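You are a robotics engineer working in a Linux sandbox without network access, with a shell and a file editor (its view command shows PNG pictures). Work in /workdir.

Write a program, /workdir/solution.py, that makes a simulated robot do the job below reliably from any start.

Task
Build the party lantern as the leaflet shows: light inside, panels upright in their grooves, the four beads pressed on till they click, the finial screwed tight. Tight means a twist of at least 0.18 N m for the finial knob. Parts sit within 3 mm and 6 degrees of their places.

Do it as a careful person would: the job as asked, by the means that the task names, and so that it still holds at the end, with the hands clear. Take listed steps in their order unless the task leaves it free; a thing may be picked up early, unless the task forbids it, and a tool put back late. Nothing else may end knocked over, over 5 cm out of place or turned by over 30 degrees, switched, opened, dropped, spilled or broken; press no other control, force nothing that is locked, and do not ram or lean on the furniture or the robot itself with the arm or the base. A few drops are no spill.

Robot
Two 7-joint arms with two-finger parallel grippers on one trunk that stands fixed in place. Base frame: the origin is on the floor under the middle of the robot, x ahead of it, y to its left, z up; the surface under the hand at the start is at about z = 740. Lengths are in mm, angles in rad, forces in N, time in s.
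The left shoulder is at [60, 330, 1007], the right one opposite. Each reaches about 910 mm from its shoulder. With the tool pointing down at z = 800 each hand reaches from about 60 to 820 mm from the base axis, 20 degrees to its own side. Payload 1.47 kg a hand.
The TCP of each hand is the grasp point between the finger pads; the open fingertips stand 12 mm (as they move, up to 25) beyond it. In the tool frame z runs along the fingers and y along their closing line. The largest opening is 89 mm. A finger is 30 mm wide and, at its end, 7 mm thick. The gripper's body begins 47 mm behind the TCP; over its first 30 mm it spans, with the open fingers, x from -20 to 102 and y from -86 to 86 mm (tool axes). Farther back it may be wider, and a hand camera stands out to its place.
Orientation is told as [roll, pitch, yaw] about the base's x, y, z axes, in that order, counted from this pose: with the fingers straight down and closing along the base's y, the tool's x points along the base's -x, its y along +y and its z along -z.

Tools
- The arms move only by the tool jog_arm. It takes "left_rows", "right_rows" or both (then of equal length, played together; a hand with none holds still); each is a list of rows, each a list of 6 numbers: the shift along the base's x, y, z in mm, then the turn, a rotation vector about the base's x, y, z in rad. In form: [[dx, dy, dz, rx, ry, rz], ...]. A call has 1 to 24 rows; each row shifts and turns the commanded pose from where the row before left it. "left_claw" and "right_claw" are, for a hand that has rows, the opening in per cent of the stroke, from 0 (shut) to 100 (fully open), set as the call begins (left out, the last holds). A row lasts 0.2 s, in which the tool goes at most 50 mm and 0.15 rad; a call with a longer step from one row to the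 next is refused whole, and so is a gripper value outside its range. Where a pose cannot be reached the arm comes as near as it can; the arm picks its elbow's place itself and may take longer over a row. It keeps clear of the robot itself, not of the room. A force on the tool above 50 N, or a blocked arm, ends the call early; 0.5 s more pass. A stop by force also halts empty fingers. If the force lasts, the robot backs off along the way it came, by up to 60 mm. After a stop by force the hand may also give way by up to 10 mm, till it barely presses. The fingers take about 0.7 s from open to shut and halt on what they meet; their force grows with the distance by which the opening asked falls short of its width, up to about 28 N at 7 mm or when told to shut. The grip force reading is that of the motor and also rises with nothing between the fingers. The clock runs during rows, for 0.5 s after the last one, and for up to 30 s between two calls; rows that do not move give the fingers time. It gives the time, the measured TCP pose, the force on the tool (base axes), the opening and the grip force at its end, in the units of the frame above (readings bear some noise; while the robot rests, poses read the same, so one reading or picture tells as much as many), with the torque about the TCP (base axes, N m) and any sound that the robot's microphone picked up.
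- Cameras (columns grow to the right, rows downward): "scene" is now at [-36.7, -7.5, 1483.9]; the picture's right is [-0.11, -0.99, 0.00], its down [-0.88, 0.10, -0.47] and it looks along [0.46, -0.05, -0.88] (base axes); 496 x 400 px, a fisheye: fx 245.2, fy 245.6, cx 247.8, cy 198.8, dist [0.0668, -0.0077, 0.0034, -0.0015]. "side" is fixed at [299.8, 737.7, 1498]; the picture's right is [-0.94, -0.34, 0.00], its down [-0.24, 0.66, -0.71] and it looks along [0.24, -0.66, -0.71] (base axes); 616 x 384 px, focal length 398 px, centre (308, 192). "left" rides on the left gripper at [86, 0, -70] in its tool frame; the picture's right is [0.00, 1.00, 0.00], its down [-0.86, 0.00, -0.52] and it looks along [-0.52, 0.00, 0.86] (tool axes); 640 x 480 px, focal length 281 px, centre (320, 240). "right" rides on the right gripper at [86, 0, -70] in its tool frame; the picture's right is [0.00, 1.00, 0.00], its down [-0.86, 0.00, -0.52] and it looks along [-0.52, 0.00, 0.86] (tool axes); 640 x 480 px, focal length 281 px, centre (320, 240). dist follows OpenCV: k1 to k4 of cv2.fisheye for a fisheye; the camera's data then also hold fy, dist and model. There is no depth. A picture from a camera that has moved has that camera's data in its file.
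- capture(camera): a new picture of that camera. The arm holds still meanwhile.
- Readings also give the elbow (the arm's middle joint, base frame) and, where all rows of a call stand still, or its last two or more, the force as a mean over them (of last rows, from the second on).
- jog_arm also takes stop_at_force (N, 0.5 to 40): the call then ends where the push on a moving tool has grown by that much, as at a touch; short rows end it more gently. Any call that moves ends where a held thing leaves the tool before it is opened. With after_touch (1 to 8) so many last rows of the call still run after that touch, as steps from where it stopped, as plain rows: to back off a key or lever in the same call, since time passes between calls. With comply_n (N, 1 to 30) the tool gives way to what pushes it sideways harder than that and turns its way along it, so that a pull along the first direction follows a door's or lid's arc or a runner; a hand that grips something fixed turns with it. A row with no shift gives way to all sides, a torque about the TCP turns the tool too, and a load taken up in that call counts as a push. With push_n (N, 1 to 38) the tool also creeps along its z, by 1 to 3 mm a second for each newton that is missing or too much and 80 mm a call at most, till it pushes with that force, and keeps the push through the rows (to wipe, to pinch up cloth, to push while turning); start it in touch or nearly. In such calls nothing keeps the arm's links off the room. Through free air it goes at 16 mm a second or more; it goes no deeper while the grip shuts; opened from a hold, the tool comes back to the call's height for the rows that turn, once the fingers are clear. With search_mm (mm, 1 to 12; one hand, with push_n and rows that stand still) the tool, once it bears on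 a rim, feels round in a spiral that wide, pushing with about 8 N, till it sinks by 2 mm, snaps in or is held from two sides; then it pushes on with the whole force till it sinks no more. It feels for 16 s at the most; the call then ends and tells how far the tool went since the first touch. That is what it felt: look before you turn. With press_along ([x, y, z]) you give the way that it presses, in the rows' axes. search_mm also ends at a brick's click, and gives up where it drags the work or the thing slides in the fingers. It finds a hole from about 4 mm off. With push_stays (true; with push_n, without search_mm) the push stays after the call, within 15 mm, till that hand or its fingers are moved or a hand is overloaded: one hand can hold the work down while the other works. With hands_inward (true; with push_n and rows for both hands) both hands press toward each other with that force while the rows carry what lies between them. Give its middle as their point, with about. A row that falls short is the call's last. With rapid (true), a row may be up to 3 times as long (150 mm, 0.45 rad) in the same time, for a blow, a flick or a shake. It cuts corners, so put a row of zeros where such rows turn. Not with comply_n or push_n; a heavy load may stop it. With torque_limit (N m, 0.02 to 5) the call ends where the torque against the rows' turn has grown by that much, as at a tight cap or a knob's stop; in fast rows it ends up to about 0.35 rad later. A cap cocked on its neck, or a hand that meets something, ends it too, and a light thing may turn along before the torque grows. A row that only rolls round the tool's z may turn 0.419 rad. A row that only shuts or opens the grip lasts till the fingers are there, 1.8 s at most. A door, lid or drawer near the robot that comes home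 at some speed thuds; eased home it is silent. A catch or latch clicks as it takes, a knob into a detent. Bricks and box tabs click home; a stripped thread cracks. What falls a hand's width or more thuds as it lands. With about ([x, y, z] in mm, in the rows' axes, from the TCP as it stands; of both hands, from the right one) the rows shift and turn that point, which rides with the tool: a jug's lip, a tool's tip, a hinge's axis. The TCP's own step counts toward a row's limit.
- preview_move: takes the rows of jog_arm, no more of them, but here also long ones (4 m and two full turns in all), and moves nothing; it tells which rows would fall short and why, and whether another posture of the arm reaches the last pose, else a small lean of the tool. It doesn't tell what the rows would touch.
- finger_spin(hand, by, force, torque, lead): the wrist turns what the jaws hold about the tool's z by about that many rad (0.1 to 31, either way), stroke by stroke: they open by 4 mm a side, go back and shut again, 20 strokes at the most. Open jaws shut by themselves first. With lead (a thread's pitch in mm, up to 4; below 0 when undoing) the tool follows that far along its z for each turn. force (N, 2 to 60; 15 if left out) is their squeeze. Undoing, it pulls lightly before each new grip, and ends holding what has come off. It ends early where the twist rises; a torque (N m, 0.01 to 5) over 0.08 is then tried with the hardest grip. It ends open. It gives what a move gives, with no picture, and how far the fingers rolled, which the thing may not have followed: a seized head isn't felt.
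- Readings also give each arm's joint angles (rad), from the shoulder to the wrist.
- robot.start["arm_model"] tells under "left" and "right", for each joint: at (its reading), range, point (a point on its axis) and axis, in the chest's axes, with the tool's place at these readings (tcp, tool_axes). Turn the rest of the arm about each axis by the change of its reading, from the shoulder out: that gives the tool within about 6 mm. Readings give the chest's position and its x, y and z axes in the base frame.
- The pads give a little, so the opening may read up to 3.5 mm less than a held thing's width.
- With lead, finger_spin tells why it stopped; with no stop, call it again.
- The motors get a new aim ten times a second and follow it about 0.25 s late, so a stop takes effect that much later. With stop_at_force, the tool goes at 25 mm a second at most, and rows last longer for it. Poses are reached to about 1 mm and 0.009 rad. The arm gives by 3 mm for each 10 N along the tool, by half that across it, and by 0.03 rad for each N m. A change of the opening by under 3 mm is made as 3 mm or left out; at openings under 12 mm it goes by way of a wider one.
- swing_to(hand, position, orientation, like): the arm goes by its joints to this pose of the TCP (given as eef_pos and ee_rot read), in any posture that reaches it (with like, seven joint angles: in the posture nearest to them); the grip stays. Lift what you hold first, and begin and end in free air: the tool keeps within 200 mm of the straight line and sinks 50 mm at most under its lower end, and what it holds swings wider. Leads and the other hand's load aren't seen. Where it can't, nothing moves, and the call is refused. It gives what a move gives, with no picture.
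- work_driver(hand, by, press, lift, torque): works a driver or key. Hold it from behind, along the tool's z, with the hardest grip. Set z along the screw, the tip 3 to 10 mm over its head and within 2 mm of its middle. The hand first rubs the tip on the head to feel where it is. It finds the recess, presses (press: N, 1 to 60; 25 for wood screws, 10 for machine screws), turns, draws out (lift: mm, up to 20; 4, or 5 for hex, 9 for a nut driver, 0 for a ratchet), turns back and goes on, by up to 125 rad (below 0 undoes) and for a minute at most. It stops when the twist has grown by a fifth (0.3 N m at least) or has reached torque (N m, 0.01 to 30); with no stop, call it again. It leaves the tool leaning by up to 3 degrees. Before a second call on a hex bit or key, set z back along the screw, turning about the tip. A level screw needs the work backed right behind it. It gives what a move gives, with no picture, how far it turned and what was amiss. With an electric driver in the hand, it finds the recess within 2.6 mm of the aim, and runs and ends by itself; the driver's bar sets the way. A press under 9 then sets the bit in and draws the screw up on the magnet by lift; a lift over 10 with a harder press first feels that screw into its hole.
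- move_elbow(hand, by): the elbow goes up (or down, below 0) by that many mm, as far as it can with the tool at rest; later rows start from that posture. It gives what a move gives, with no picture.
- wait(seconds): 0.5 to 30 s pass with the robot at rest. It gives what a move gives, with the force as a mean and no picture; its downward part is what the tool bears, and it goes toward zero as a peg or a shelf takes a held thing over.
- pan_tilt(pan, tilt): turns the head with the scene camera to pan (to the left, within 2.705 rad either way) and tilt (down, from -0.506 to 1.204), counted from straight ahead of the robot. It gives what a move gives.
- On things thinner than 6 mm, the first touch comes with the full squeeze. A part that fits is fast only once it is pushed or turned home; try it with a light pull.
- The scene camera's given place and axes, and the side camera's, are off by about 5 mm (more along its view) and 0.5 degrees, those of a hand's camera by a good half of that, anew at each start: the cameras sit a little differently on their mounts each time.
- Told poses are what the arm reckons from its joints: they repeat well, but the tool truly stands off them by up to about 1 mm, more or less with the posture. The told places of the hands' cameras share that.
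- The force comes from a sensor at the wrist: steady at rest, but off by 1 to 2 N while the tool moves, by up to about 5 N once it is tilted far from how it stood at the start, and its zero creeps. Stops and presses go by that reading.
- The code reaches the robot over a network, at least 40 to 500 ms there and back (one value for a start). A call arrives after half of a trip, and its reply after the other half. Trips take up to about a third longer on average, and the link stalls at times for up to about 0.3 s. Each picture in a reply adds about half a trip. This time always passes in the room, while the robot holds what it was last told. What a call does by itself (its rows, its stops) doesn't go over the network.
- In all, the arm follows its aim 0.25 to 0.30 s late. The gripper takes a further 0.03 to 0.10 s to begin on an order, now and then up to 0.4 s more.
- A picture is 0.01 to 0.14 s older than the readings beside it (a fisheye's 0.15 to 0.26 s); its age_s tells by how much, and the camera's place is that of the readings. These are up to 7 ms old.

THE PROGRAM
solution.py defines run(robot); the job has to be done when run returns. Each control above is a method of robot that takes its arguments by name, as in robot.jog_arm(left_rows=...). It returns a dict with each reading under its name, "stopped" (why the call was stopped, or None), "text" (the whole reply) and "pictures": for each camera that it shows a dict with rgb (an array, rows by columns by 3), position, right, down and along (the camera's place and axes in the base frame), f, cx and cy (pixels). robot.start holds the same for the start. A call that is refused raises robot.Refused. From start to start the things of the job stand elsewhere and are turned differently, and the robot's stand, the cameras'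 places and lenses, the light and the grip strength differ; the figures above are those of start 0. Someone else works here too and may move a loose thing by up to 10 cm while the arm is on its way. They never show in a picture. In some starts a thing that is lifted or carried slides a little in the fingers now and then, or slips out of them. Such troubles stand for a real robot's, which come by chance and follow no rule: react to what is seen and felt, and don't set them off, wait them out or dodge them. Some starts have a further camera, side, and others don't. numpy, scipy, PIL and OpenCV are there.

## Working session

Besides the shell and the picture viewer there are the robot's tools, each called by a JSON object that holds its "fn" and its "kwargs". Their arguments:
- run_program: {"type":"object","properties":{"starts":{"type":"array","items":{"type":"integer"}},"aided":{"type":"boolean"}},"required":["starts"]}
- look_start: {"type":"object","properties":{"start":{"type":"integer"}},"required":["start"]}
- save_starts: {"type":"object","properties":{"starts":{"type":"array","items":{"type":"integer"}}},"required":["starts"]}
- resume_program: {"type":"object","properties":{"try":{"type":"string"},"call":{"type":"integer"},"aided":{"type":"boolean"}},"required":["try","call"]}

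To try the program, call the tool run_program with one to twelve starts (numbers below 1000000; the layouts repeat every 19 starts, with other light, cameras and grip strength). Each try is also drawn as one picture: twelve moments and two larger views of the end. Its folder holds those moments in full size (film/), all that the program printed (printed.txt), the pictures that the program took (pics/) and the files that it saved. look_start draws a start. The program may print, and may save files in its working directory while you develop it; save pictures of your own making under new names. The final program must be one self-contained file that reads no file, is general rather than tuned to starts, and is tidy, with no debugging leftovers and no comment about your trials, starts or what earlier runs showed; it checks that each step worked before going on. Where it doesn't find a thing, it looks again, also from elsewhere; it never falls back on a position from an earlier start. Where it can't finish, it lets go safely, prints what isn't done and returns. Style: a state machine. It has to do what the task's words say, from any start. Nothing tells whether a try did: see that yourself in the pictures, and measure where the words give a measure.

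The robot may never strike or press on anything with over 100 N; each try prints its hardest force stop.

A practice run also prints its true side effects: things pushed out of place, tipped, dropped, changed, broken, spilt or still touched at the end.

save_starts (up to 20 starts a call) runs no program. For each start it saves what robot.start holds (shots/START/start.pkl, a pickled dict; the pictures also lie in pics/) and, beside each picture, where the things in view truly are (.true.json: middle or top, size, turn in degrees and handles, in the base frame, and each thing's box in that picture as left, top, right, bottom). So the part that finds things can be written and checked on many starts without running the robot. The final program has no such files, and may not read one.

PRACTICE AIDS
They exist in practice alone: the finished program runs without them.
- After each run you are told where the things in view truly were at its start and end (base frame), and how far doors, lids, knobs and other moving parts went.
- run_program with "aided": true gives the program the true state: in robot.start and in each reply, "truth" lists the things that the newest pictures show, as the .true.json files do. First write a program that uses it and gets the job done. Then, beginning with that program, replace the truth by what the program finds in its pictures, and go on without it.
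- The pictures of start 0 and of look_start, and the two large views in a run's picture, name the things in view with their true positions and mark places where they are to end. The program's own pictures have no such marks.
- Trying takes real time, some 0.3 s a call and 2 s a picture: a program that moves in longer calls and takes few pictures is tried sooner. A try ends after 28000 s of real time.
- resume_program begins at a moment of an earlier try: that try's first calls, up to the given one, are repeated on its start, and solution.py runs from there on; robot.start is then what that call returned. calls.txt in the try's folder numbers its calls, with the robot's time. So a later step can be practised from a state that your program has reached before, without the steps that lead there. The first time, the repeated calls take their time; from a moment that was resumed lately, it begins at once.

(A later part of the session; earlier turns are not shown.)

View /workdir/v/a.png

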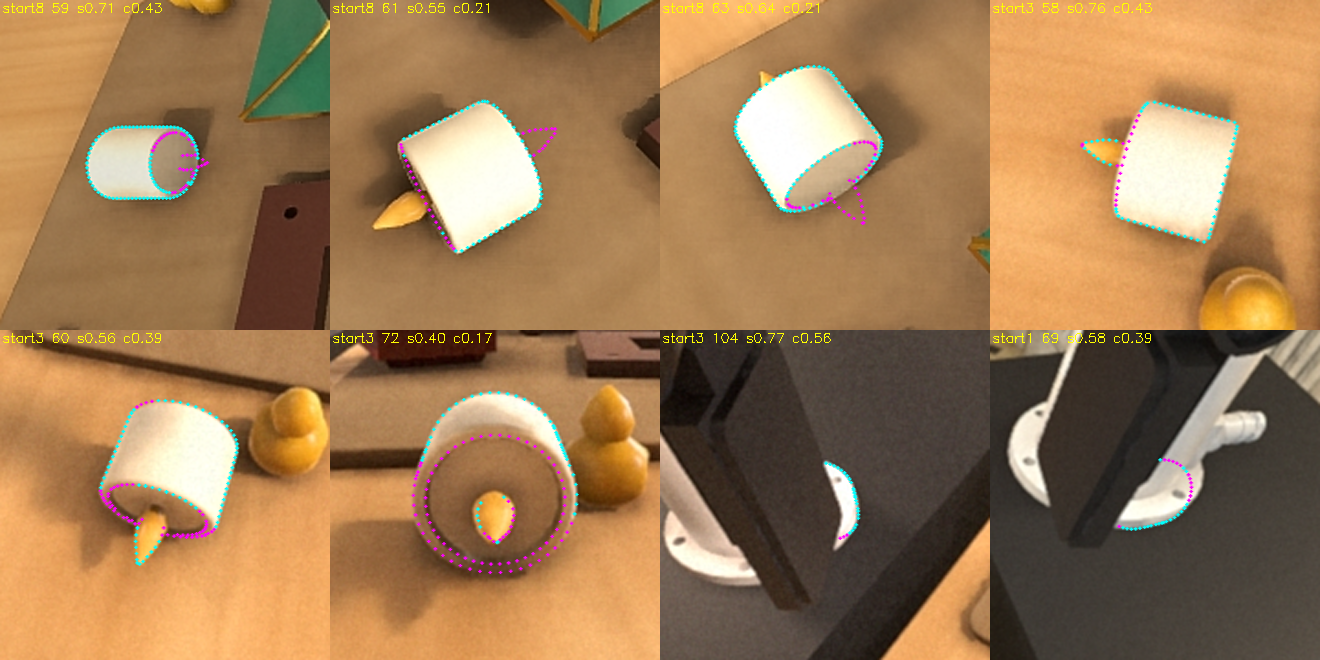

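```bash
cd /workdir; wc -l src/*.py; cat src/a_head.py; cat src/c_parts.py
```

```text
   110 src/a_head.py
   132 src/b_shape.py
   278 src/c_parts.py
   339 src/d_picture.py
   213 src/e_arm.py
   244 src/f_scene.py
   243 src/g_plan.py
   560 src/h_build.py
    74 src/z_dev.py
  2193 total
"""Builds the party lantern in the order of its leaflet.

The hand cameras find the parts: colour marks give a rough pose, and a fit of the part's
edges gives the exact one.  A state machine (Builder) then takes each part through
choose, approach, grasp, carry, seat, fasten, release and check.

Lengths are in mm and angles in rad.  A pose is a 4x4 matrix; a part's own frame has
its origin in the middle of its foot and z along its axis.
"""
import functools
import heapq
import math
from collections import Counter, namedtuple

import cv2
import numpy as np
from scipy.spatial import ConvexHull
from scipy.spatial.transform import Rotation

# ------------------------------------------------------------------ poses

X, Y, Z = np.eye(3)
DOWN = np.diag([-1.0, 1.0, -1.0])       # the tool's axes with the fingers straight down
QUARTER, HALF, FULL = math.pi / 2, math.pi, 2 * math.pi


def unit(v):
    return np.asarray(v, float) / (np.linalg.norm(v) + 1e-12)


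def turn(vector):
    return cv2.Rodrigues(np.asarray(vector, float))[0]


def turn_of(matrix):
    return Rotation.from_matrix(matrix).as_rotvec()


def pose(position=(0, 0, 0), axes=None):
    result = np.eye(4)
    result[:3, 3] = position
    if axes is not None:
        result[:3, :3] = axes
    return result


def inverse(p):
    return pose(-p[:3, :3].T @ p[:3, 3], p[:3, :3].T)


def apply(p, points):
    return np.asarray(points, float) @ p[:3, :3].T + p[:3, 3]


def shifted(p, shift):
    return pose(p[:3, 3] + shift, p[:3, :3])


def nudged(p, step, axes=np.eye(3)):
    """The pose shifted by step[:3] and turned about its origin by step[3:6], both in axes."""
    return pose(p[:3, 3] + axes @ step[:3], turn(axes @ step[3:6]) @ p[:3, :3])


def step_between(a, b):
    """The shift and the turn, in the base's axes, that take the pose a to b."""
    return np.r_[b[:3, 3] - a[:3, 3], turn_of(b[:3, :3] @ a[:3, :3].T)]


def gap_between(a, b):
    """How far apart two poses are: a distance and an angle."""
    step = step_between(a, b)
    return np.linalg.norm(step[:3]), np.linalg.norm(step[3:])


def raised(p, height):
    return shifted(p, Z * height)


def upright(position, yaw=0.0):
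    return pose(position, turn(Z * yaw))


def yaw_of(p):
    return np.arctan2(p[..., 1, 0] - p[..., 0, 1], p[..., 0, 0] + p[..., 1, 1])


def tilt_of(p):
    return math.acos(np.clip(p[2, 2], -1, 1))


def rotation_onto(a, b):
    """The least turn that takes the direction a to b."""
    return unit(np.cross(a, b)) * math.acos(np.clip(unit(a) @ unit(b), -1, 1))


def wrap(angle, period=FULL):
    return (angle + period / 2) % period - period / 2


def heading(angle):
    return np.array([math.cos(angle), math.sin(angle), 0.0])


def apart(a, b):
    """The level distance of two poses."""
    return float(np.linalg.norm(a[:2, 3] - b[:2, 3]))


def ramp(value, zero, one):
    return np.clip((value - zero) / (one - zero), 0, 1)


# ------------------------------------------------------------------ the hand

STROKE = 89.0
MOUNT = pose((86.3, 0, -70.2), turn(Y * -0.5438) @ turn(Z * QUARTER))       # the camera's told pose on the tool


def tip_reach(opening):
    """How far the fingertips stand beyond the TCP."""
    return math.sqrt(55.0 ** 2 - (opening / 2 - 9.0) ** 2) - 30.04


def finger_shape():
    """The finger on the tool's +y side, with the middle of its pad's end at the origin."""
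    def slab(half, faces, end, radius, back):
        arc = [(half - radius + radius * math.cos(a), end - radius + radius * math.sin(a))
               for a in np.linspace(0, QUARTER, 4)] + [(half, back)]
        return [(side * x, y, z) for x, z in arc for side in (-1, 1) for y in faces]

    shape = Shape(1.0)
    shape.solid(slab(14.8, (0, 3.7), -0.9, 3, -39), "dark", lambda p: p[2] > -35)
    shape.solid(slab(16, (3.7, 7), 0.4, 4, -40), "dark", lambda p: p[2] > -17)
    shape.solid(box((-8, 8), (7, 12.5), (-40, -9)), "dark", None)
    shape.solid(box((-17, 17), (2, 20), (-58, -41)), "dark", None)
    return shape.finish()


def palm_shape():
    """The gripper's body with its camera and the wrist."""
    shape = Shape(3.0)
    shape.solid(box((-22, 22), (-52, 52), (-47,)) + box((-37, 37), (-52, 52), (-150,)), "white", None)
    shape.solid(box((-57, -30), (-17, 17), (-125, -80)), "dark", None)
    shape.solid(box((72, 105), (-14, 14), (-100, -78)) + box((90, 96), (-14, 14), (-65,)), "dark", None)
    shape.solid(box((72,), (-8, 8), (-100, -85)) + box((37,), (-8, 8), (-132, -115)), "dark", None)
    shape.solid(turned([(42, -150), (48, -290)], sides=8), "white", None)
    return shape.finish()


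FINGER, PALM = finger_shape(), palm_shape()
LINK = Shape(3.0).solid(box((-16, 16), (2, 20), (-44,)) + box((-16, 16), (45,), (-60, -85))
                        + box((-16, 16), (8,), (-85,)), "dark", None).finish()
CUFF = Shape(20.0).solid(box((-29, 29), (-52, 52), (-60, -46.5)), "white", None).finish()     # the palm's edge, in view
FOREARM = Shape(8.0).solid(turned([(55, -45), (55, 350)], sides=8), "white", None).finish()


def finger_poses(tool, opening):
    return [tool @ upright((0, side * opening / 2, tip_reach(opening)), QUARTER * (1 - side))
            for side in (1, -1)]


def hand_bodies(tool, opening):
    """The two fingers, then the rest of the hand, as (shape, pose) pairs."""
    fingers = finger_poses(tool, opening)
    return [(shape, at) for shape in (FINGER, LINK) for at in fingers] + [(PALM, tool)]


@functools.lru_cache(maxsize=None)
def hand_shapes(opening):
    """The fingers as one shape and the rest of the hand as another, in the tool's frame."""
    bodies = hand_bodies(np.eye(4), opening)
    return joined(bodies[:2]), joined(bodies[2:])


# ------------------------------------------------------------------ the kit

TABLE, MAT = 740.0, 749.0               # levels
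PLATE, ROD_TOP = 20.0, 146.0            # heights in the lantern's base
RODS = [(55.0 * i, 55.0 * j) for i, j in CORNERS]


def base_shape():
    shape = Shape(3.0).solid(square(75, 0) + square(75, PLATE), "brown", None)
    shape.rim(square(75, PLATE)[::-1], Z, "brown")
    for rod in RODS:
        shape.solid(turned([(2.5, PLATE), (2.5, ROD_TOP - 2), (1.2, ROD_TOP)], rod, 12), "gold",
                    lambda p: p[2] > PLATE + 5)
        shape.rim(square(10.3, PLATE, rod), Z, "brown")
    return shape.solid(turned([(23.9, PLATE), (23.9, PLATE + 5.6)]), "gold").finish()


def light_shape():
    shape = Shape(2.0).solid(turned([(19, 0), (19, 28), (18.3, 28.7), (16.5, 29)]), "white")
    shape.rim(circle(16.1, 29), Z, "white")
    flame = turned([(3.3, 32.3), (4.1, 34.8), (3.5, 39.3), (0.6, 46.3)], sides=12)
    return shape.solid(flame, "gold", lambda p: p[2] > 32.8).finish()


def post_shape():
    shape = Shape(2.0).solid(square(6, 0) + square(6, 110), "red", None)
    for i, j in CORNERS:
        shape.solid(box((2.7 * i, 10 * i), (2.7 * j, 10 * j), (0, 110)), "red",
                    lambda p: abs(p[:2]).max() > 6.5 and 0 < p[2] < 110)
    quarter = np.array([(10, 10), (10, 2.7), (6, 2.7), (6, -2.7), (10, -2.7)], float)
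    outline = np.vstack([quarter @ turn(Z * k * QUARTER)[:2, :2] for k in range(4)])
    shape.rim(np.c_[outline, np.full(20, 110)], Z, "gleam").rim(circle(3.05, 110, sides=12), Z, "gleam")
    for k in range(4):
        side = upright((0, 0, 0), k * QUARTER)
        for left in (-10, 2.7):
            face = apply(side, [(10, left, 0), (10, left, 110), (10, left + 7.3, 110), (10, left + 7.3, 0)])
            shape.rim(face, side[:3, 0], "red", lambda p: p[2] < 0.1)
    return shape.rim(np.c_[outline[::-1], np.zeros(20)], -Z, "gleam").finish()


def panel_shape():
    shape = Shape(1.0).solid(box((-48, 48), (-2, 2), (0, 101)), "gold", lambda p: p[2] < 101 or abs(p[0]) < 48)
    top = [(48 * i, 2 * j, 101) for i, j in CORNERS[::-1]]
    return shape.rim(top, Z, "gleam", lambda p: abs(p[0]) > 47.9).finish()


def frame_shape():
    shape = Shape(3.0)
    for side in (1, -1):
        shape.solid(box((35.3 * side, 72 * side), (-72, 72), (0, 12)), "brown", None)
        shape.solid(box((-35.3, 35.3), (35.3 * side, 72 * side), (0, 12)), "brown", None)
    shape.rim(square(71.9, 12)[::-1], Z, "brown").rim(square(35.3, 12), Z, "brown")
    for rod in RODS:
        shape.rim(circle(3.5, 12, rod, 12), Z, "brown")
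    return shape.finish()


def bead_shape():
    return Shape(1.5).solid(turned([(9, 0), (9, 15), (6.4, 18.6), (2.5, 20.8)]), "gold").finish()


def large_roof_shape():
    shape = Shape(2.5)
    shape.solid(square(66, 33) + square(66, 36.6) + square(38, 45), "green", None)
    shape.solid(square(38, 45) + square(18, 56), "green", None)
    shape.rim(square(66, 36.6)[::-1], Z, "green", lambda p: abs(p[:2]).min() < 62)
    shape.solid(square(18, 56) + square(18, 76), "red", lambda p: p[2] > 59)
    shape.solid(square(5, 76) + square(5, 90) + square(3, 96), "red", lambda p: 77 < p[2] < 95.9)
    shape.solid(turned([(2.5, 96), (2.5, 109), (1.8, 110)], sides=12), "gold", lambda p: p[2] > 97)
    shape.solid(square(32, 0) + square(39.5, 7.5) + square(39.5, 33), "red", None)
    return shape.finish()


def small_roof_shape():
    shape = Shape(2.0).solid(square(40, 0) + square(40, 2.7) + square(11, 12), "green", None)
    shape.rim(square(40, 2.7)[::-1], Z, "green", lambda p: abs(p[:2]).min() < 36)
    shape.solid(square(11, 12) + square(11, 26), "red", lambda p: p[2] > 15)
    return shape.rim(square(5.5, 26), Z, "red").finish()


def finial_shape():
    shape = Shape(1.5)
    shape.solid(turned([(10.4, 0), (12.9, 3.2), (12.9, 13.4), (9.6, 16.7), (6.3, 19)]), "gold", lambda p: p[2] < 18.9)
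    shape.solid(turned([(6.3, 19), (8.3, 23.9), (5.7, 30.1), (0.6, 35)]), "gold", lambda p: p[2] > 19.1)
    return shape.finish()


def marks(tone, points, weight=1.0):
    """Points at which a thing shows the tone or, with a weight below 0, doesn't."""
    return [(*point, TONES.index(tone), weight) for point in points]


def border(half, z, along):
    """Points on the sides of a square."""
    return [p for t in along for p in ((half, t, z), (-half, t, z), (t, half, z), (t, -half, z))]


def column(heights, x=0.0, y=0.0):
    return [(x, y, z) for z in heights]


def lying(radius, middle, axis=Y):
    """The pose of a part that lies on its side."""
    return pose(Z * radius, turn(axis * QUARTER)) @ pose(-Z * middle)


class Kind:
    """A sort of thing.

    period is the turn about its axis after which it looks the same (0 if it is round).
    Its marks within core of the middle show however it is turned.  rests are the poses
    in which it can stand or lie, each with the headings that differ.
    """

    def __init__(self, name, shape, period, core, signs, count=1, side=None, headings=None):
        self.name, self.shape, self.period, self.core, self.count = name, shape, period, core, count
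        self.marks = np.array(signs, float)
        if headings is None:
            headings = np.arange(0, period or 0.1, QUARTER / 12)
        self.rests = [(np.eye(4), headings)]
        if side is not None:
            self.rests.append((side, np.arange(0, FULL, FULL / (48 if period else 12))))

    def ways_to_lie(self, middle):
        """Poses with its middle at this point: upright, and on its side, level or slanting."""
        turns = [turn(Z * yaw) @ turn(Y * tilt) for tilt in (1.15, QUARTER, 2.0) for yaw in np.arange(16) * FULL / 16]
        return [pose(middle, axes) @ pose(-self.shape.middle) for axes in [np.eye(3), *turns]]

    def twins(self, at):
        """The poses that look the same as this one."""
        if not self.period and tilt_of(at) > 0.1:
            at = self.nearest(at, pose(axes=turn(rotation_onto(Z, at[:3, 2]))
                                       @ turn(Z * math.atan2(at[1, 2], at[0, 2]))))
        return [at @ upright((0, 0, 0), yaw) for yaw in np.arange(0, FULL - 0.01, self.period or FULL / 24)]

    def nearest(self, at, like):
        """Of the poses that look the same as at, the one that is turned most like the other."""
        yaw = yaw_of(inverse(at) @ like)
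        return at @ upright((0, 0, 0), yaw - wrap(yaw, self.period) if self.period else yaw)


BASE = Kind("base", base_shape(), QUARTER, 70,
            marks("brown", circle(66, PLATE, sides=8) + border(69, PLATE, (-68, -35, 35)))
            + marks("gold", circle(23, 25, sides=6) + [(*rod, z) for rod in RODS for z in (60, 100, 138)])
            + marks("brown", border(86, PLATE, (-60, 0, 60)), -0.4))
LIGHT = Kind("light", light_shape(), 0, 15,
             marks("white", circle(14, 28, sides=8) + circle(12, 16, sides=4)) + marks("gold", column((36, 39)), 2)
             + marks("white", circle(32, 22, sides=8), -1), side=lying(19, 15))
POST = Kind("post", post_shape(), QUARTER, 10,
            marks("red", column((6, 25, 45, 55, 65, 85)) + square(7, 109) + square(7, 4))
            + marks("red", circle(20, 108, sides=8), -0.5), count=4, side=lying(10, 55))
PANEL = Kind("panel", panel_shape(), HALF, 5,
             marks("gold", [(x, 0, 99) for x in range(-44, 45, 11)] + column((40, 60, 80), 45)
                   + column((40, 60, 80), -45)) + marks("gold", [(-58, 0, 99), (58, 0, 99)], -1), count=4)
FRAME = Kind("top frame", frame_shape(), QUARTER, 62,
             marks("brown", circle(61, 12, sides=8) + border(67, 12, (-66, -35, 35)) + border(41, 12, (-40, 0)))
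             + marks("brown", border(82, 12, (-60, 0, 60)) + square(20, 12), -0.7))
BEAD = Kind("bead", bead_shape(), 0, 12,
            marks("gold", circle(6, 11, sides=6) + column((4, 17))) + marks("gold", circle(19, 10, sides=10), -0.7),
            count=4, side=lying(9, 10))
LARGE_ROOF = Kind("large roof", large_roof_shape(), QUARTER, 60,
                  marks("green", border(59, 38, (-45, 0, 45)) + border(42, 44, (0,))) + marks("red", square(11, 75))
                  + marks("green", border(76, 36, (-55, 0, 55)), -0.7))
SMALL_ROOF = Kind("small roof", small_roof_shape(), QUARTER, 36,
                  marks("green", border(33, 4, (-22, 0, 22))) + marks("red", square(7, 24))
                  + marks("green", border(50, 3, (-32, 0, 32)), -0.7))
FINIAL = Kind("finial", finial_shape(), 0, 12,
              marks("gold", circle(10, 8, sides=6) + column((3, 14, 22, 26, 29)))
              + marks("gold", circle(24, 8, sides=10), -0.5), side=lying(12.9, 8))
KNOBS = (BEAD, FINIAL)      # these two may be taken for each other

# The posts stand on a row of pins on the mat and the panels in a row of racks beside them.
# The mat's frame has its origin under the first pin.
MAT_MIDDLE, MAT_HALF, MAT_CORNER = np.array([90.0, -155.0]), np.array([159.5, 379.0]), 18.0
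STORED = ([(POST, upright((60.0 * k, 0, 0))) for k in range(4)]
          + [(PANEL, upright((60.0 * k, 130, 0), QUARTER)) for k in range(4)])
HOLDERS = {POST: Shape().solid(square(2, 0) + square(2, 26), "dark", None).finish(),
           PANEL: Shape().solid(box((-49, 49), (-11, 11), (0, 19)), "dark", None).finish()}
STORE = Kind("rows of posts and panels", joined((kind.shape, at) for kind, at in STORED), FULL, 10,
             [(*apply(at, mark[:3]), *mark[3:]) for kind, at in STORED for mark in kind.marks],
             headings=np.arange(-0.6, 0.61, 0.025))
LEAFLET = Kind("leaflet", Shape(5.0).solid(box((-8, 180), (-220, 220), (0,)) + box((-8,), (-220, 220), (15,))
                                           + box((152, 180), (-220, 220), (272,)), "paper", None).finish(), FULL, 30,
               marks("paper", [(x, y, 10 + 1.56 * x) for x in (4, 20, 50) for y in np.linspace(-195, 195, 9)])
               + marks("paper", [(-16, y, 0) for y in np.linspace(-195, 195, 14)]
                       + [(x, y, 10 + 1.56 * x) for x in (4, 20) for y in (-235, 235)], -1),
               headings=np.arange(-0.6, 0.61, 0.04))


# The steps of the leaflet, each with the part's place in the base's frame, and for each
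# kind the heights above its place at which it passes a rim; the first has to be met exactly.
Step = namedtuple("Step", "kind place")
FRAME_FOOT, ROOF_FOOT = 122.0, 126.5
STEPS = ([Step(LIGHT, upright(Z * PLATE))]
         + [Step(POST, upright((*rod, FRAME_FOOT - 110))) for rod in RODS]
         + [Step(PANEL, upright(55 * heading(k * QUARTER) + Z * PLATE, (k + 1) * QUARTER)) for k in range(4)]
         + [Step(FRAME, upright(Z * FRAME_FOOT))]
         + [Step(BEAD, upright((*rod, FRAME_FOOT + 12.7))) for rod in RODS]
         + [Step(LARGE_ROOF, upright(Z * ROOF_FOOT)), Step(SMALL_ROOF, upright(Z * (ROOF_FOOT + 76))),
            Step(FINIAL, upright(Z * (ROOF_FOOT + 102)))])
RIMS = {LIGHT: (5.6,), POST: (134, 8), PANEL: (102, 126), FRAME: (24,), BEAD: (11, 6), LARGE_ROOF: (7.5,),
        SMALL_ROOF: (34, 20, 14), FINIAL: (8,)}

# How a part is taken: the fingers close along its y to this width, on one of the points
# touches (the best first), which lies bite behind their tips.
Grip = namedtuple("Grip", "width bite touches")
GRIPS = {LIGHT: Grip(38, 11, [(0, 0, 20)]),
         POST: Grip(20, 16, [(0, 0, 94)]),
         PANEL: Grip(4, 18, [(x, 0, z) for z in (70, 86) for x in (0, -20, 20)]),
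         FRAME: Grip(36.7, 6, [(0, -53.65, 7)]),
         BEAD: Grip(18, 7, [(0, 0, 9.5)]),
         LARGE_ROOF: Grip(36, 9, [(0, 0, 68)]),
         SMALL_ROOF: Grip(22, 6.5, [(0, 0, 21)]),
         FINIAL: Grip(25.8, 7.5, [(0, 0, 10)])}
```

```bash
cd /workdir; cat src/b_shape.py src/d_picture.py
```

```text
# ------------------------------------------------------------------ shapes

TONES = ("red", "green", "gold", "brown", "white", "paper", "dark", "gleam")
CORNERS = ((1, 1), (-1, 1), (-1, -1), (1, -1))


def box(x, y, z):
    return [(i, j, k) for i in x for j in y for k in z]


def square(half, z, centre=(0, 0)):
    return [(centre[0] + i * half, centre[1] + j * half, z) for i, j in CORNERS]


def circle(radius, z, centre=(0, 0), sides=24):
    return [(centre[0] + radius * math.cos(a), centre[1] + radius * math.sin(a), z)
            for a in np.arange(sides) * FULL / sides]


def turned(profile, centre=(0, 0), sides=24):
    return [point for radius, z in profile for point in circle(radius, z, centre, sides)]


def spaced(a, b, spacing):
    count = max(1, round(np.linalg.norm(b - a) / spacing))
    return a + (np.arange(count)[:, None] + 0.5) / count * (b - a)


class Shape:
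    """Convex solids, and sample points on those of their edges that a picture can show."""

    def __init__(self, spacing=2.0):
        self.spacing = spacing
        self.hulls, self.planes, self.tones = [], [], []
        self.edges = np.zeros((0, 14))      # point, tangent, two face normals, tone, is a rim
        self.wire = np.zeros((0, 3))        # points on all edges, for clearances

    def edge(self, a, b, first, second, tone, rim, keep):
        rest = np.r_[unit(b - a), first, second, TONES.index(tone), rim]
        rows = [np.r_[point, rest] for point in spaced(a, b, self.spacing) if keep(point)]
        self.edges = np.vstack([self.edges, *rows])

    def solid(self, points, tone, keep=lambda point: True):
        """Adds the convex hull of the points; keep(point) tells which of its edges show."""
        hull = ConvexHull(np.asarray(points, float))
        self.hulls.append(hull.points[hull.vertices])
        self.planes.append(np.unique(hull.equations.round(5), axis=0))
        self.tones.append(tone)
        wire = [self.wire, self.hulls[-1]]
        for face, others in enumerate(hull.neighbors):
            for corner, other in enumerate(others):
                first, second = hull.equations[face, :3], hull.equations[other, :3]
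                if other > face and first @ second < 0.99999:
                    a, b = hull.points[np.delete(hull.simplices[face], corner)]
                    wire.append(spaced(a, b, 2 * self.spacing))
                    if keep:
                        self.edge(a, b, first, second, tone, False, keep)
        self.wire = np.vstack(wire)
        return self

    def rim(self, loop, face, tone, keep=lambda point: True):
        """Adds the rim of a face: anticlockwise about its normal for a hole, else clockwise."""
        loop = np.asarray(loop, float)
        for a, b in zip(loop, np.roll(loop, -1, axis=0)):
            self.edge(a, b, face, unit(np.cross(face, b - a)), tone, True, keep)
        return self

    def add(self, other, at):
        axes = at[:3, :3]
        self.hulls += [apply(at, hull) for hull in other.hulls]
        for planes in other.planes:
            normals = planes[:, :3] @ axes.T
            self.planes.append(np.c_[normals, planes[:, 3] - normals @ at[:3, 3]])
        self.tones += other.tones
        vectors = (other.edges[:, 3:12].reshape(-1, 3) @ axes.T).reshape(-1, 9)
        self.edges = np.vstack([self.edges, np.c_[apply(at, other.edges[:, :3]), vectors, other.edges[:, 12:]]])
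        self.wire = np.vstack([self.wire, apply(at, other.wire)])
        return self

    def finish(self):
        corners = np.vstack(self.hulls)
        self.corners = corners[ConvexHull(corners).vertices]
        self.low, self.high = corners.min(0), corners.max(0)
        self.middle = (self.low + self.high) / 2
        self.balls = [(h.mean(0), np.linalg.norm(h - h.mean(0), axis=1).max()) for h in self.hulls]
        self.wire = self.wire[np.unique(np.round(self.wire / 2), axis=0, return_index=True)[1]]
        return self

    def hides(self, eye, points):
        """Which of the points lie behind this shape as seen from the eye (own frame)."""
        hidden = np.zeros(len(points), bool)
        rays = points - eye
        squares = (rays * rays).sum(1)
        for planes, (centre, radius) in zip(self.planes, self.balls):
            along = np.clip(rays @ (centre - eye) / squares, 0, 1)
            near = np.linalg.norm(eye + along[:, None] * rays - centre, axis=1) < radius
            near = np.flatnonzero(near & ~hidden)
            if len(near):
                rate = rays[near] @ planes[:, :3].T
                rate[np.abs(rate) < 1e-9] = 1e-9
                hit = -(planes[:, :3] @ eye + planes[:, 3]) / rate
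                enter = np.where(rate < 0, hit, 0).max(1)
                leave = np.where(rate > 0, hit, 1).min(1)
                hidden[near] = enter < leave
        return hidden

    def distance(self, points, limit):
        """How near the points (own frame) come at the least, up to limit; below 0 inside."""
        points = points[((points > self.low - limit) & (points < self.high + limit)).all(1)]
        if not len(points):
            return limit
        return min(limit, min((points @ p[:, :3].T + p[:, 3]).max(1).min() for p in self.planes))


def joined(bodies):
    """One shape made of (shape, pose) pairs."""
    whole = Shape()
    for shape, at in bodies:
        whole.add(shape, at)
    return whole.finish()


def clearance(shape, at, other, there, limit):
    """The room between two shapes, up to limit."""
    to_other = inverse(there) @ at
    corners = apply(to_other, shape.corners)
    if (corners.min(0) > other.high + limit).any() or (corners.max(0) < other.low - limit).any():
        return limit
    return min(other.distance(apply(to_other, shape.wire), limit),
               shape.distance(apply(inverse(to_other), other.wire), limit))


# ------------------------------------------------------------------ pictures

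def tones_of(rgb):
    """How well each colour fits each of TONES, from 0 to 1, along a new first axis."""
    red, green, blue = (rgb[..., k] + 6.0 for k in range(3))
    a, b = np.log(red / green), np.log(green / blue)
    pale = ramp(a + b, 0.56, 0.4) * ramp(a, -0.15, -0.05)
    return np.stack([
        ramp(a, 0.6, 0.9) * ramp(a - b, 0.2, 0.5),
        ramp(a, 0.0, -0.3),
        np.maximum(ramp(b, 0.62, 0.92) * ramp(a, 0.85, 0.62), ramp(green, 252, 260) * ramp(b, 0.22, 0.42)),
        ramp(a - b, 0.04, 0.2) * ramp(a, 1.0, 0.75) * ramp(a, 0.15, 0.28) * ramp(green, 150, 120),
        pale * ramp(green, 85, 125),
        pale * ramp(green, 40, 60) * ramp(green, 235, 210),
        ramp(red, 125, 85) * ramp(np.abs(a) + np.abs(b), 0.6, 0.35),
        np.ones_like(a)])       # a gleaming face mirrors any colour


class Picture:
    """A hand camera's picture with the tool's pose and the fingers' opening at that moment."""

    def __init__(self, shot, tool, mount, opening):
        self.rgb = np.asarray(shot["rgb"], np.float32)
        self.focal = float(shot["f"])
        self.centre = np.array([shot["cx"], shot["cy"]], float) - 0.5
        self.size = np.array(self.rgb.shape[1::-1])
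        self.tool, self.mount, self.opening = tool, mount, opening
        self._tones = None

    @property
    def camera(self):
        return self.tool @ self.mount

    @property
    def tones(self):
        """The maps of TONES, each widened by a pixel."""
        if self._tones is None:
            maps = tones_of(cv2.GaussianBlur(self.rgb, (0, 0), 0.9))
            self._tones = np.array([cv2.dilate(m, np.ones((3, 3))) for m in maps], np.float16)
        return self._tones

    def pixels(self, local):
        """The pixels of points given in the camera's frame."""
        return self.centre + self.focal * local[..., :2] / np.maximum(local[..., 2:], 1.0)

    def shows(self, pixels, margin=3):
        return ((pixels >= margin) & (pixels <= self.size - 1 - margin)).all(-1)

    def burnt_out(self, pixels):
        columns, rows = np.clip(pixels, 0, self.size - 1).round().astype(int).T
        return self.rgb[rows, columns, :2].min(1) > 248

    def hand(self):
        """The parts of the hand that are in the camera's view."""
        return [*hand_bodies(self.tool, self.opening)[:4], (CUFF, self.tool)]


def visible_edges(picture, shape, at, others):
    """The edge samples of the shape that the picture should show, with pixels and outward normals."""
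    to_camera = inverse(picture.camera) @ at
    eye = inverse(to_camera)[:3, 3]
    edges = shape.edges
    view = eye - edges[:, :3]
    view /= np.linalg.norm(view, axis=1, keepdims=True)
    first, second = (view * edges[:, 6:9]).sum(1), (view * edges[:, 9:12]).sum(1)
    rim = edges[:, 13] > 0
    edges = edges[np.where(rim, first > 0.15, first * second < 0)]
    rim = edges[:, 13:] > 0
    local = apply(to_camera, edges[:, :3])
    pixels = picture.pixels(local)
    outward = np.where(rim, edges[:, 9:12], edges[:, 6:9] + edges[:, 9:12])
    tangents = picture.pixels(apply(to_camera, edges[:, :3] + 0.1 * edges[:, 3:6])) - pixels
    lengths = np.linalg.norm(tangents, axis=1)
    normals = tangents[:, ::-1] * (1, -1) / (lengths[:, None] + 1e-9)
    side = picture.pixels(apply(to_camera, edges[:, :3] + 0.1 * outward)) - pixels
    normals *= np.sign((normals * side).sum(1))[:, None]
    good = picture.shows(pixels) & (local[:, 2] > 20) & (lengths * local[:, 2] > 0.02 * picture.focal)
    good &= ~(picture.burnt_out(pixels + 3 * normals) & picture.burnt_out(pixels - 3 * normals))
    lifted = edges[:, :3] + 0.3 * np.where(rim, edges[:, 6:9], outward)
    good[good] = ~shape.hides(eye, lifted[good])
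    for other, there in others:
        if good.any():
            to_other = inverse(there) @ at
            good[good] = ~other.hides(apply(to_other, eye), apply(to_other, edges[good, :3]))
    chosen = np.flatnonzero(good)
    cells = np.round(pixels[chosen] / 2).astype(int) @ (1, 4096)
    chosen = chosen[np.unique(cells, return_index=True)[1]]
    return edges[chosen], pixels[chosen], normals[chosen]


def edge_profiles(picture, edges, pixels, normals, reach):
    """Steps along each edge's normal, with the colour's slope there and how clear an edge it is (0 to 1)."""
    steps = np.arange(-reach - 3, reach + 3.1, 0.5)
    profile = 0
    for side in (-1.0, 0.0, 1.0):
        spots = (pixels[:, None] + steps[None, :, None] * normals[:, None]
                 + side * (normals[:, ::-1] * (1, -1))[:, None]).astype(np.float32)
        profile = profile + cv2.remap(picture.rgb, spots[..., 0], spots[..., 1], cv2.INTER_LINEAR,
                                      borderMode=cv2.BORDER_REPLICATE) / 3
    tone = tones_of(profile)[edges[:, 12].astype(int), np.arange(len(edges))]

    def mean(values, shifts):
        return sum(values[:, 5 + k:len(steps) - 5 + k] for k in shifts) / len(shifts)

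    inside, outside = mean(tone, (-2, -3, -4, -5)), mean(tone, (2, 3, 4, 5))
    before, after = mean(profile, (-1, -2)), mean(profile, (1, 2))
    slope = np.linalg.norm((after - before) * (0.55, 0.75, 0.37), axis=2)
    contrast = np.linalg.norm(np.log((after + 12) / (before + 12)), axis=2)
    clear = (0.15 + 0.85 * inside) * contrast / (contrast + 0.25) * (0.55 + 0.45 * (inside - outside))
    peak = np.zeros_like(slope, bool)
    peak[:, 1:-1] = (slope[:, 1:-1] >= slope[:, :-2]) & (slope[:, 1:-1] > slope[:, 2:])
    return steps[5:-5], slope, clear * peak


def find_edges(picture, edges, pixels, normals, reach):
    """Seeks each edge along its normal; gives how far off it lies and how clear it is."""
    places, slope, clear = edge_profiles(picture, edges, pixels, normals, reach)
    rows = np.arange(len(edges))
    best = (clear * np.exp(-0.5 * (places / reach) ** 2)).argmax(1).clip(1, len(places) - 2)
    left, top, right = (slope[rows, best + k] for k in (-1, 0, 1))
    fine = 0.25 * (left - right) / np.minimum(left - 2 * top + right, -1e-6)
    return places[best] + fine.clip(-0.25, 0.25), clear[rows, best]


def level_scores(picture, shape, at, others, poses):
    """For each of many poses near at, how well the edges that run across the picture show there."""
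    edges, pixels, normals = visible_edges(picture, shape, at, others)
    level = np.flatnonzero(np.abs(normals[:, 1]) > 0.8)
    if len(level) < 4:
        return np.zeros(len(poses))
    edges, pixels, normals = (item[level[::len(level) // 30 + 1]] for item in (edges, pixels, normals))
    places, _, clear = edge_profiles(picture, edges, pixels, normals, 110)
    clear = cv2.dilate(np.float32(ramp(clear, 0.02, 0.2)), np.ones((1, 5)))
    views = inverse(picture.camera) @ poses
    local = np.einsum("nij,mj->nmi", views[:, :3, :3], edges[:, :3]) + views[:, None, :3, 3]
    steps = 2 * (((picture.pixels(local) - pixels) * normals).sum(2) - places[0])
    return clear[np.arange(len(edges)), steps.round().astype(int).clip(0, len(places) - 1)].mean(1)


class Match:
    """The edges of one shape as they were found in one picture."""

    def __init__(self, picture, shape, at, others, reach):
        edges, pixels, self.normals = visible_edges(picture, shape, at, others)
        self.picture, self.points = picture, edges[:, :3]
        self.off, clear = np.zeros((2, 0))
        if len(edges):
            self.off, clear = find_edges(picture, edges, pixels, self.normals, reach)
        self.found = pixels + self.off[:, None] * self.normals
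        self.weights = ramp(clear, 0.04, 0.3)

    def misses(self, to_camera):
        return ((self.picture.pixels(apply(to_camera, self.points)) - self.found) * self.normals).sum(1)


def solve(misses, weights, start, spread, scale, rounds=3):
    """Robust least squares for parameters that are expected within spread of zero."""
    values = np.array(start, float)
    probes = np.diag(np.minimum(spread, 1.0) * 1e-3)
    for _ in range(rounds):
        now = misses(values)
        slopes = np.array([(misses(values + p) - now) / p.sum() for p in probes]).T * spread
        firm = weights / (1 + (now / scale) ** 2)
        normal = slopes.T @ (slopes * firm[:, None]) + np.eye(len(values))
        values = values - spread * np.linalg.solve(normal, slopes.T @ (firm * now) + values / spread)
    return values


def support_of(misses, weights):
    """The share of the edge samples that were found where they belong."""
    return float((ramp(np.abs(misses), 1.4, 0.5) * ramp(weights, 0, 0.3)).sum() / (len(misses) + 3))


class Fit:
    """A shape's pose fitted to pictures.

    spread tells how far each of its three shifts and three turns (in axes, about its
    middle) may be from the guess; others are the bodies that may hide it.
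    """

    def __init__(self, shape, guess, pictures, spread, others=(), axes=np.eye(3), reaches=(8, 5, 3, 2)):
        spread = np.r_[spread, 0.2]         # the last: how much too large things look, in pixels
        values = np.zeros(7)
        start, back = guess @ pose(shape.middle), pose(-shape.middle)
        views = [inverse(picture.camera) for picture in pictures]

        def placed(v):
            return nudged(start, v, axes) @ back

        def misses(v):
            at = placed(v)
            return np.concatenate([m.misses(view @ at) for m, view in zip(matches, views)]) + v[6]

        for reach in reaches:
            matches = [Match(p, shape, placed(values), [*others, *p.hand()], reach) for p in pictures]
            weights = np.concatenate([m.weights for m in matches])
            values = solve(misses, weights, values, spread, 0.3 * reach)
        self.pose, self.count = placed(values), len(weights)
        self.support = support_of(misses(values), weights)
        level = np.concatenate([np.abs(m.normals[:, 1]) > 0.6 for m in matches])
        self.level_support = support_of(misses(values)[level], 0.3 * weights[level])   # clear edges across the picture


def calibrate(pictures, base):
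    """Fits the camera's mount to the open fingers and to views of the base from several sides.

    The pictures get the new mount.  Gives the base's pose and the least support of any picture.
    """
    told = pictures[0].mount
    spread = np.array([4, 4, 6, 0.008, 0.008, 0.008, 6, 6, 0.7, 0.001, 0.001, 0.05, 0.2])
    values = np.zeros(len(spread))
    sights = [(picture, BASE.shape, None) for picture in pictures]
    sights += [(picture, FINGER, at) for picture in pictures for at in finger_poses(picture.tool, picture.opening)]

    def adopt(v):
        for picture in pictures:
            picture.mount = nudged(told, v, told[:3, :3])
        return [nudged(base, v[6:]) if at is None else at for _, _, at in sights]

    def misses(v):
        return [m.misses(inverse(m.picture.camera) @ at) + v[12] for m, at in zip(matches, adopt(v))]

    for used, reaches in ((sights[:len(pictures)], (18, 14, 10, 6, 4)), (sights, (9, 7, 5, 4, 3, 2, 2))):
        for reach in reaches:
            matches = [Match(picture, shape, at, [] if shape is FINGER else picture.hand(), reach)
                       for (picture, shape, _), at in zip(used, adopt(values))]
            weights = np.concatenate([m.weights for m in matches])
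            values = solve(lambda v: np.concatenate(misses(v)), weights, values, spread, 0.3 * reach, 2)
    supports = [support_of(miss, m.weights) for miss, m in zip(misses(values), matches)]
    return nudged(base, values[6:]), min(supports[:len(pictures)] + [np.mean(supports[len(pictures):])])


def outlines(picture, to_camera, shape):
    """The outline in the picture, the depth and the tone of each of the shape's solids."""
    solids = [(apply(to_camera, hull), tone) for hull, tone in zip(shape.hulls, shape.tones)]
    return [(cv2.convexHull(picture.pixels(local).round().astype(np.int32)), float(local[:, 2].mean()), tone)
            for local, tone in solids if local[:, 2].min() > 5]


class Evidence:
    """What pictures say for a kind of thing at a place, leaving out what known bodies explain."""

    def __init__(self, pictures, bodies):
        self.views = [(p, inverse(p.camera), *self.cover(p, [*bodies, *p.hand()])) for p in pictures]

    @staticmethod
    def cover(picture, bodies):
        """For each pixel, the depth and the tone of the nearest known solid."""
        depth = np.full(picture.rgb.shape[:2], np.inf, np.float32)
        tones = np.full(picture.rgb.shape[:2], -1, np.int16)
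        to_camera = inverse(picture.camera)
        solids = [solid for shape, at in bodies for solid in outlines(picture, to_camera @ at, shape)]
        for outline, distance, tone in sorted(solids, key=lambda solid: -solid[1]):
            for layer, value in ((depth, distance), (tones, TONES.index(tone))):
                cv2.fillConvexPoly(layer, outline, value)
                cv2.polylines(layer, [outline], True, value, 3)
        return depth, tones

    def scores(self, signs, spots):
        """For each spot, how well the marks show around it (up to 1), and in how many views."""
        tones, weights = signs[:, 3].astype(int), signs[:, 4]
        shown, seen = np.zeros((2, len(spots), len(signs)), np.float32)
        for picture, to_camera, depth, covering in self.views:
            local = apply(to_camera, spots)[:, None] + signs[:, :3] @ to_camera[:3, :3].T
            pixels = picture.pixels(local)
            valid = picture.shows(pixels) & (local[..., 2] > 30) & (local[..., 2] < 620)
            u, v = np.moveaxis((pixels * valid[..., None]).round().astype(int), -1, 0)
            valid &= (depth[v, u] > local[..., 2]) & (covering[v, u] != tones)
            shown += picture.tones[tones, v, u] * valid
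            seen += valid
        own, foreign = np.maximum(weights, 0), np.minimum(weights, 0)
        score = shown @ own / (seen @ own + 0.15 * own.sum())
        score += shown @ foreign / (seen @ (weights < 0) + 1)
        return score, seen @ own / own.sum()

    def score(self, kind, at):
        signs = np.c_[kind.marks[:, :3] @ at[:3, :3].T, kind.marks[:, 3:]]
        score, views = self.scores(signs, at[None, :3, 3])
        return float(score[0]), float(views[0])

    def search(self, kind, spots, least=0.4, most=6):
        """Rough poses of the kind resting on some of the spots, the likeliest first."""
        found = []
        for rest, headings in kind.rests:
            signs = np.c_[apply(rest, kind.marks[:, :3]), kind.marks[:, 3:]]
            core = self.scores(signs[(signs[:, 4] > 0) & (np.hypot(*signs[:, :2].T) <= kind.core)], spots)[0]
            likely = spots[np.argsort(-core)[:min(1500, int((core > 0.3).sum()))]]
            table = np.array([self.scores(np.c_[signs[:, :3] @ turn(Z * yaw).T, signs[:, 3:]], likely)[0]
                              for yaw in headings])
            found += [(table[k, i], upright(likely[i], headings[k]) @ rest, likely[i])
                      for i, k in enumerate(table.argmax(0)) if table[k, i] > least]
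        best = []
        for score, at, spot in sorted(found, key=lambda item: -item[0]):
            if len(best) < most and all(np.linalg.norm(spot - other) > 14 for _, other in best):
                best.append((at, spot))
        return [at for at, _ in best]


class Patches:
    """The patch of gold around a point in each picture, leaving out what known bodies explain."""

    def __init__(self, evidence, point):
        self.views, gold = [], TONES.index("gold")
        for picture, to_camera, depth, covering in evidence.views:
            local = apply(to_camera, point)
            centre, reach = picture.pixels(local), 44 * picture.focal / max(local[2], 30)
            if 30 < local[2] < 480 and picture.shows(centre, reach / 2):
                low = np.maximum(centre - reach, 0).astype(np.int32)
                crop = np.s_[low[1]:int(centre[1] + reach), low[0]:int(centre[0] + reach)]
                free = (depth[crop] > local[2]) & (covering[crop] != gold)
                labels = cv2.connectedComponents(np.uint8((picture.tones[gold][crop] > 0.5) & free))[1]
                near = np.hypot(*(np.indices(free.shape).T - (centre - low)[::-1]).T) < reach / 5
                patch = np.isin(labels, labels[near & (labels > 0)])
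                if patch.any():
                    self.views.append((picture, to_camera, low, free, patch))

    def compare(self, shape, at):
        """How alike the shape's outlines and the patches are (0 to 1), and the shift that centres it on them."""
        likeness, slopes, misses = [], [np.diag([0.05, 0.05, 0.3])], [np.zeros(3)]
        for picture, to_camera, low, free, patch in self.views:
            drawn = np.zeros(free.shape, np.uint8)
            for outline, _, _ in outlines(picture, to_camera @ at, shape):
                cv2.fillConvexPoly(drawn, outline - low, 1)
            drawn = (drawn > 0) & free
            likeness.append((drawn & patch).sum() / (drawn | patch).sum())
            if drawn.any():
                local = apply(to_camera @ at, shape.middle)
                miss = (np.argwhere(patch).mean(0) - np.argwhere(drawn).mean(0))[::-1] * local[2] / picture.focal
                firm = likeness[-1] + 0.1
                slopes.append(firm * (to_camera[:2, :3] - np.outer(local[:2] / local[2], to_camera[2, :3])))
                misses.append(firm * miss)
        return np.mean(likeness or [0.0]), np.linalg.lstsq(np.vstack(slopes), np.concatenate(misses), rcond=None)[0]

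    def centred(self, shape, at):
        for _ in range(2):
            at = shifted(at, self.compare(shape, at)[1])
        return at
```

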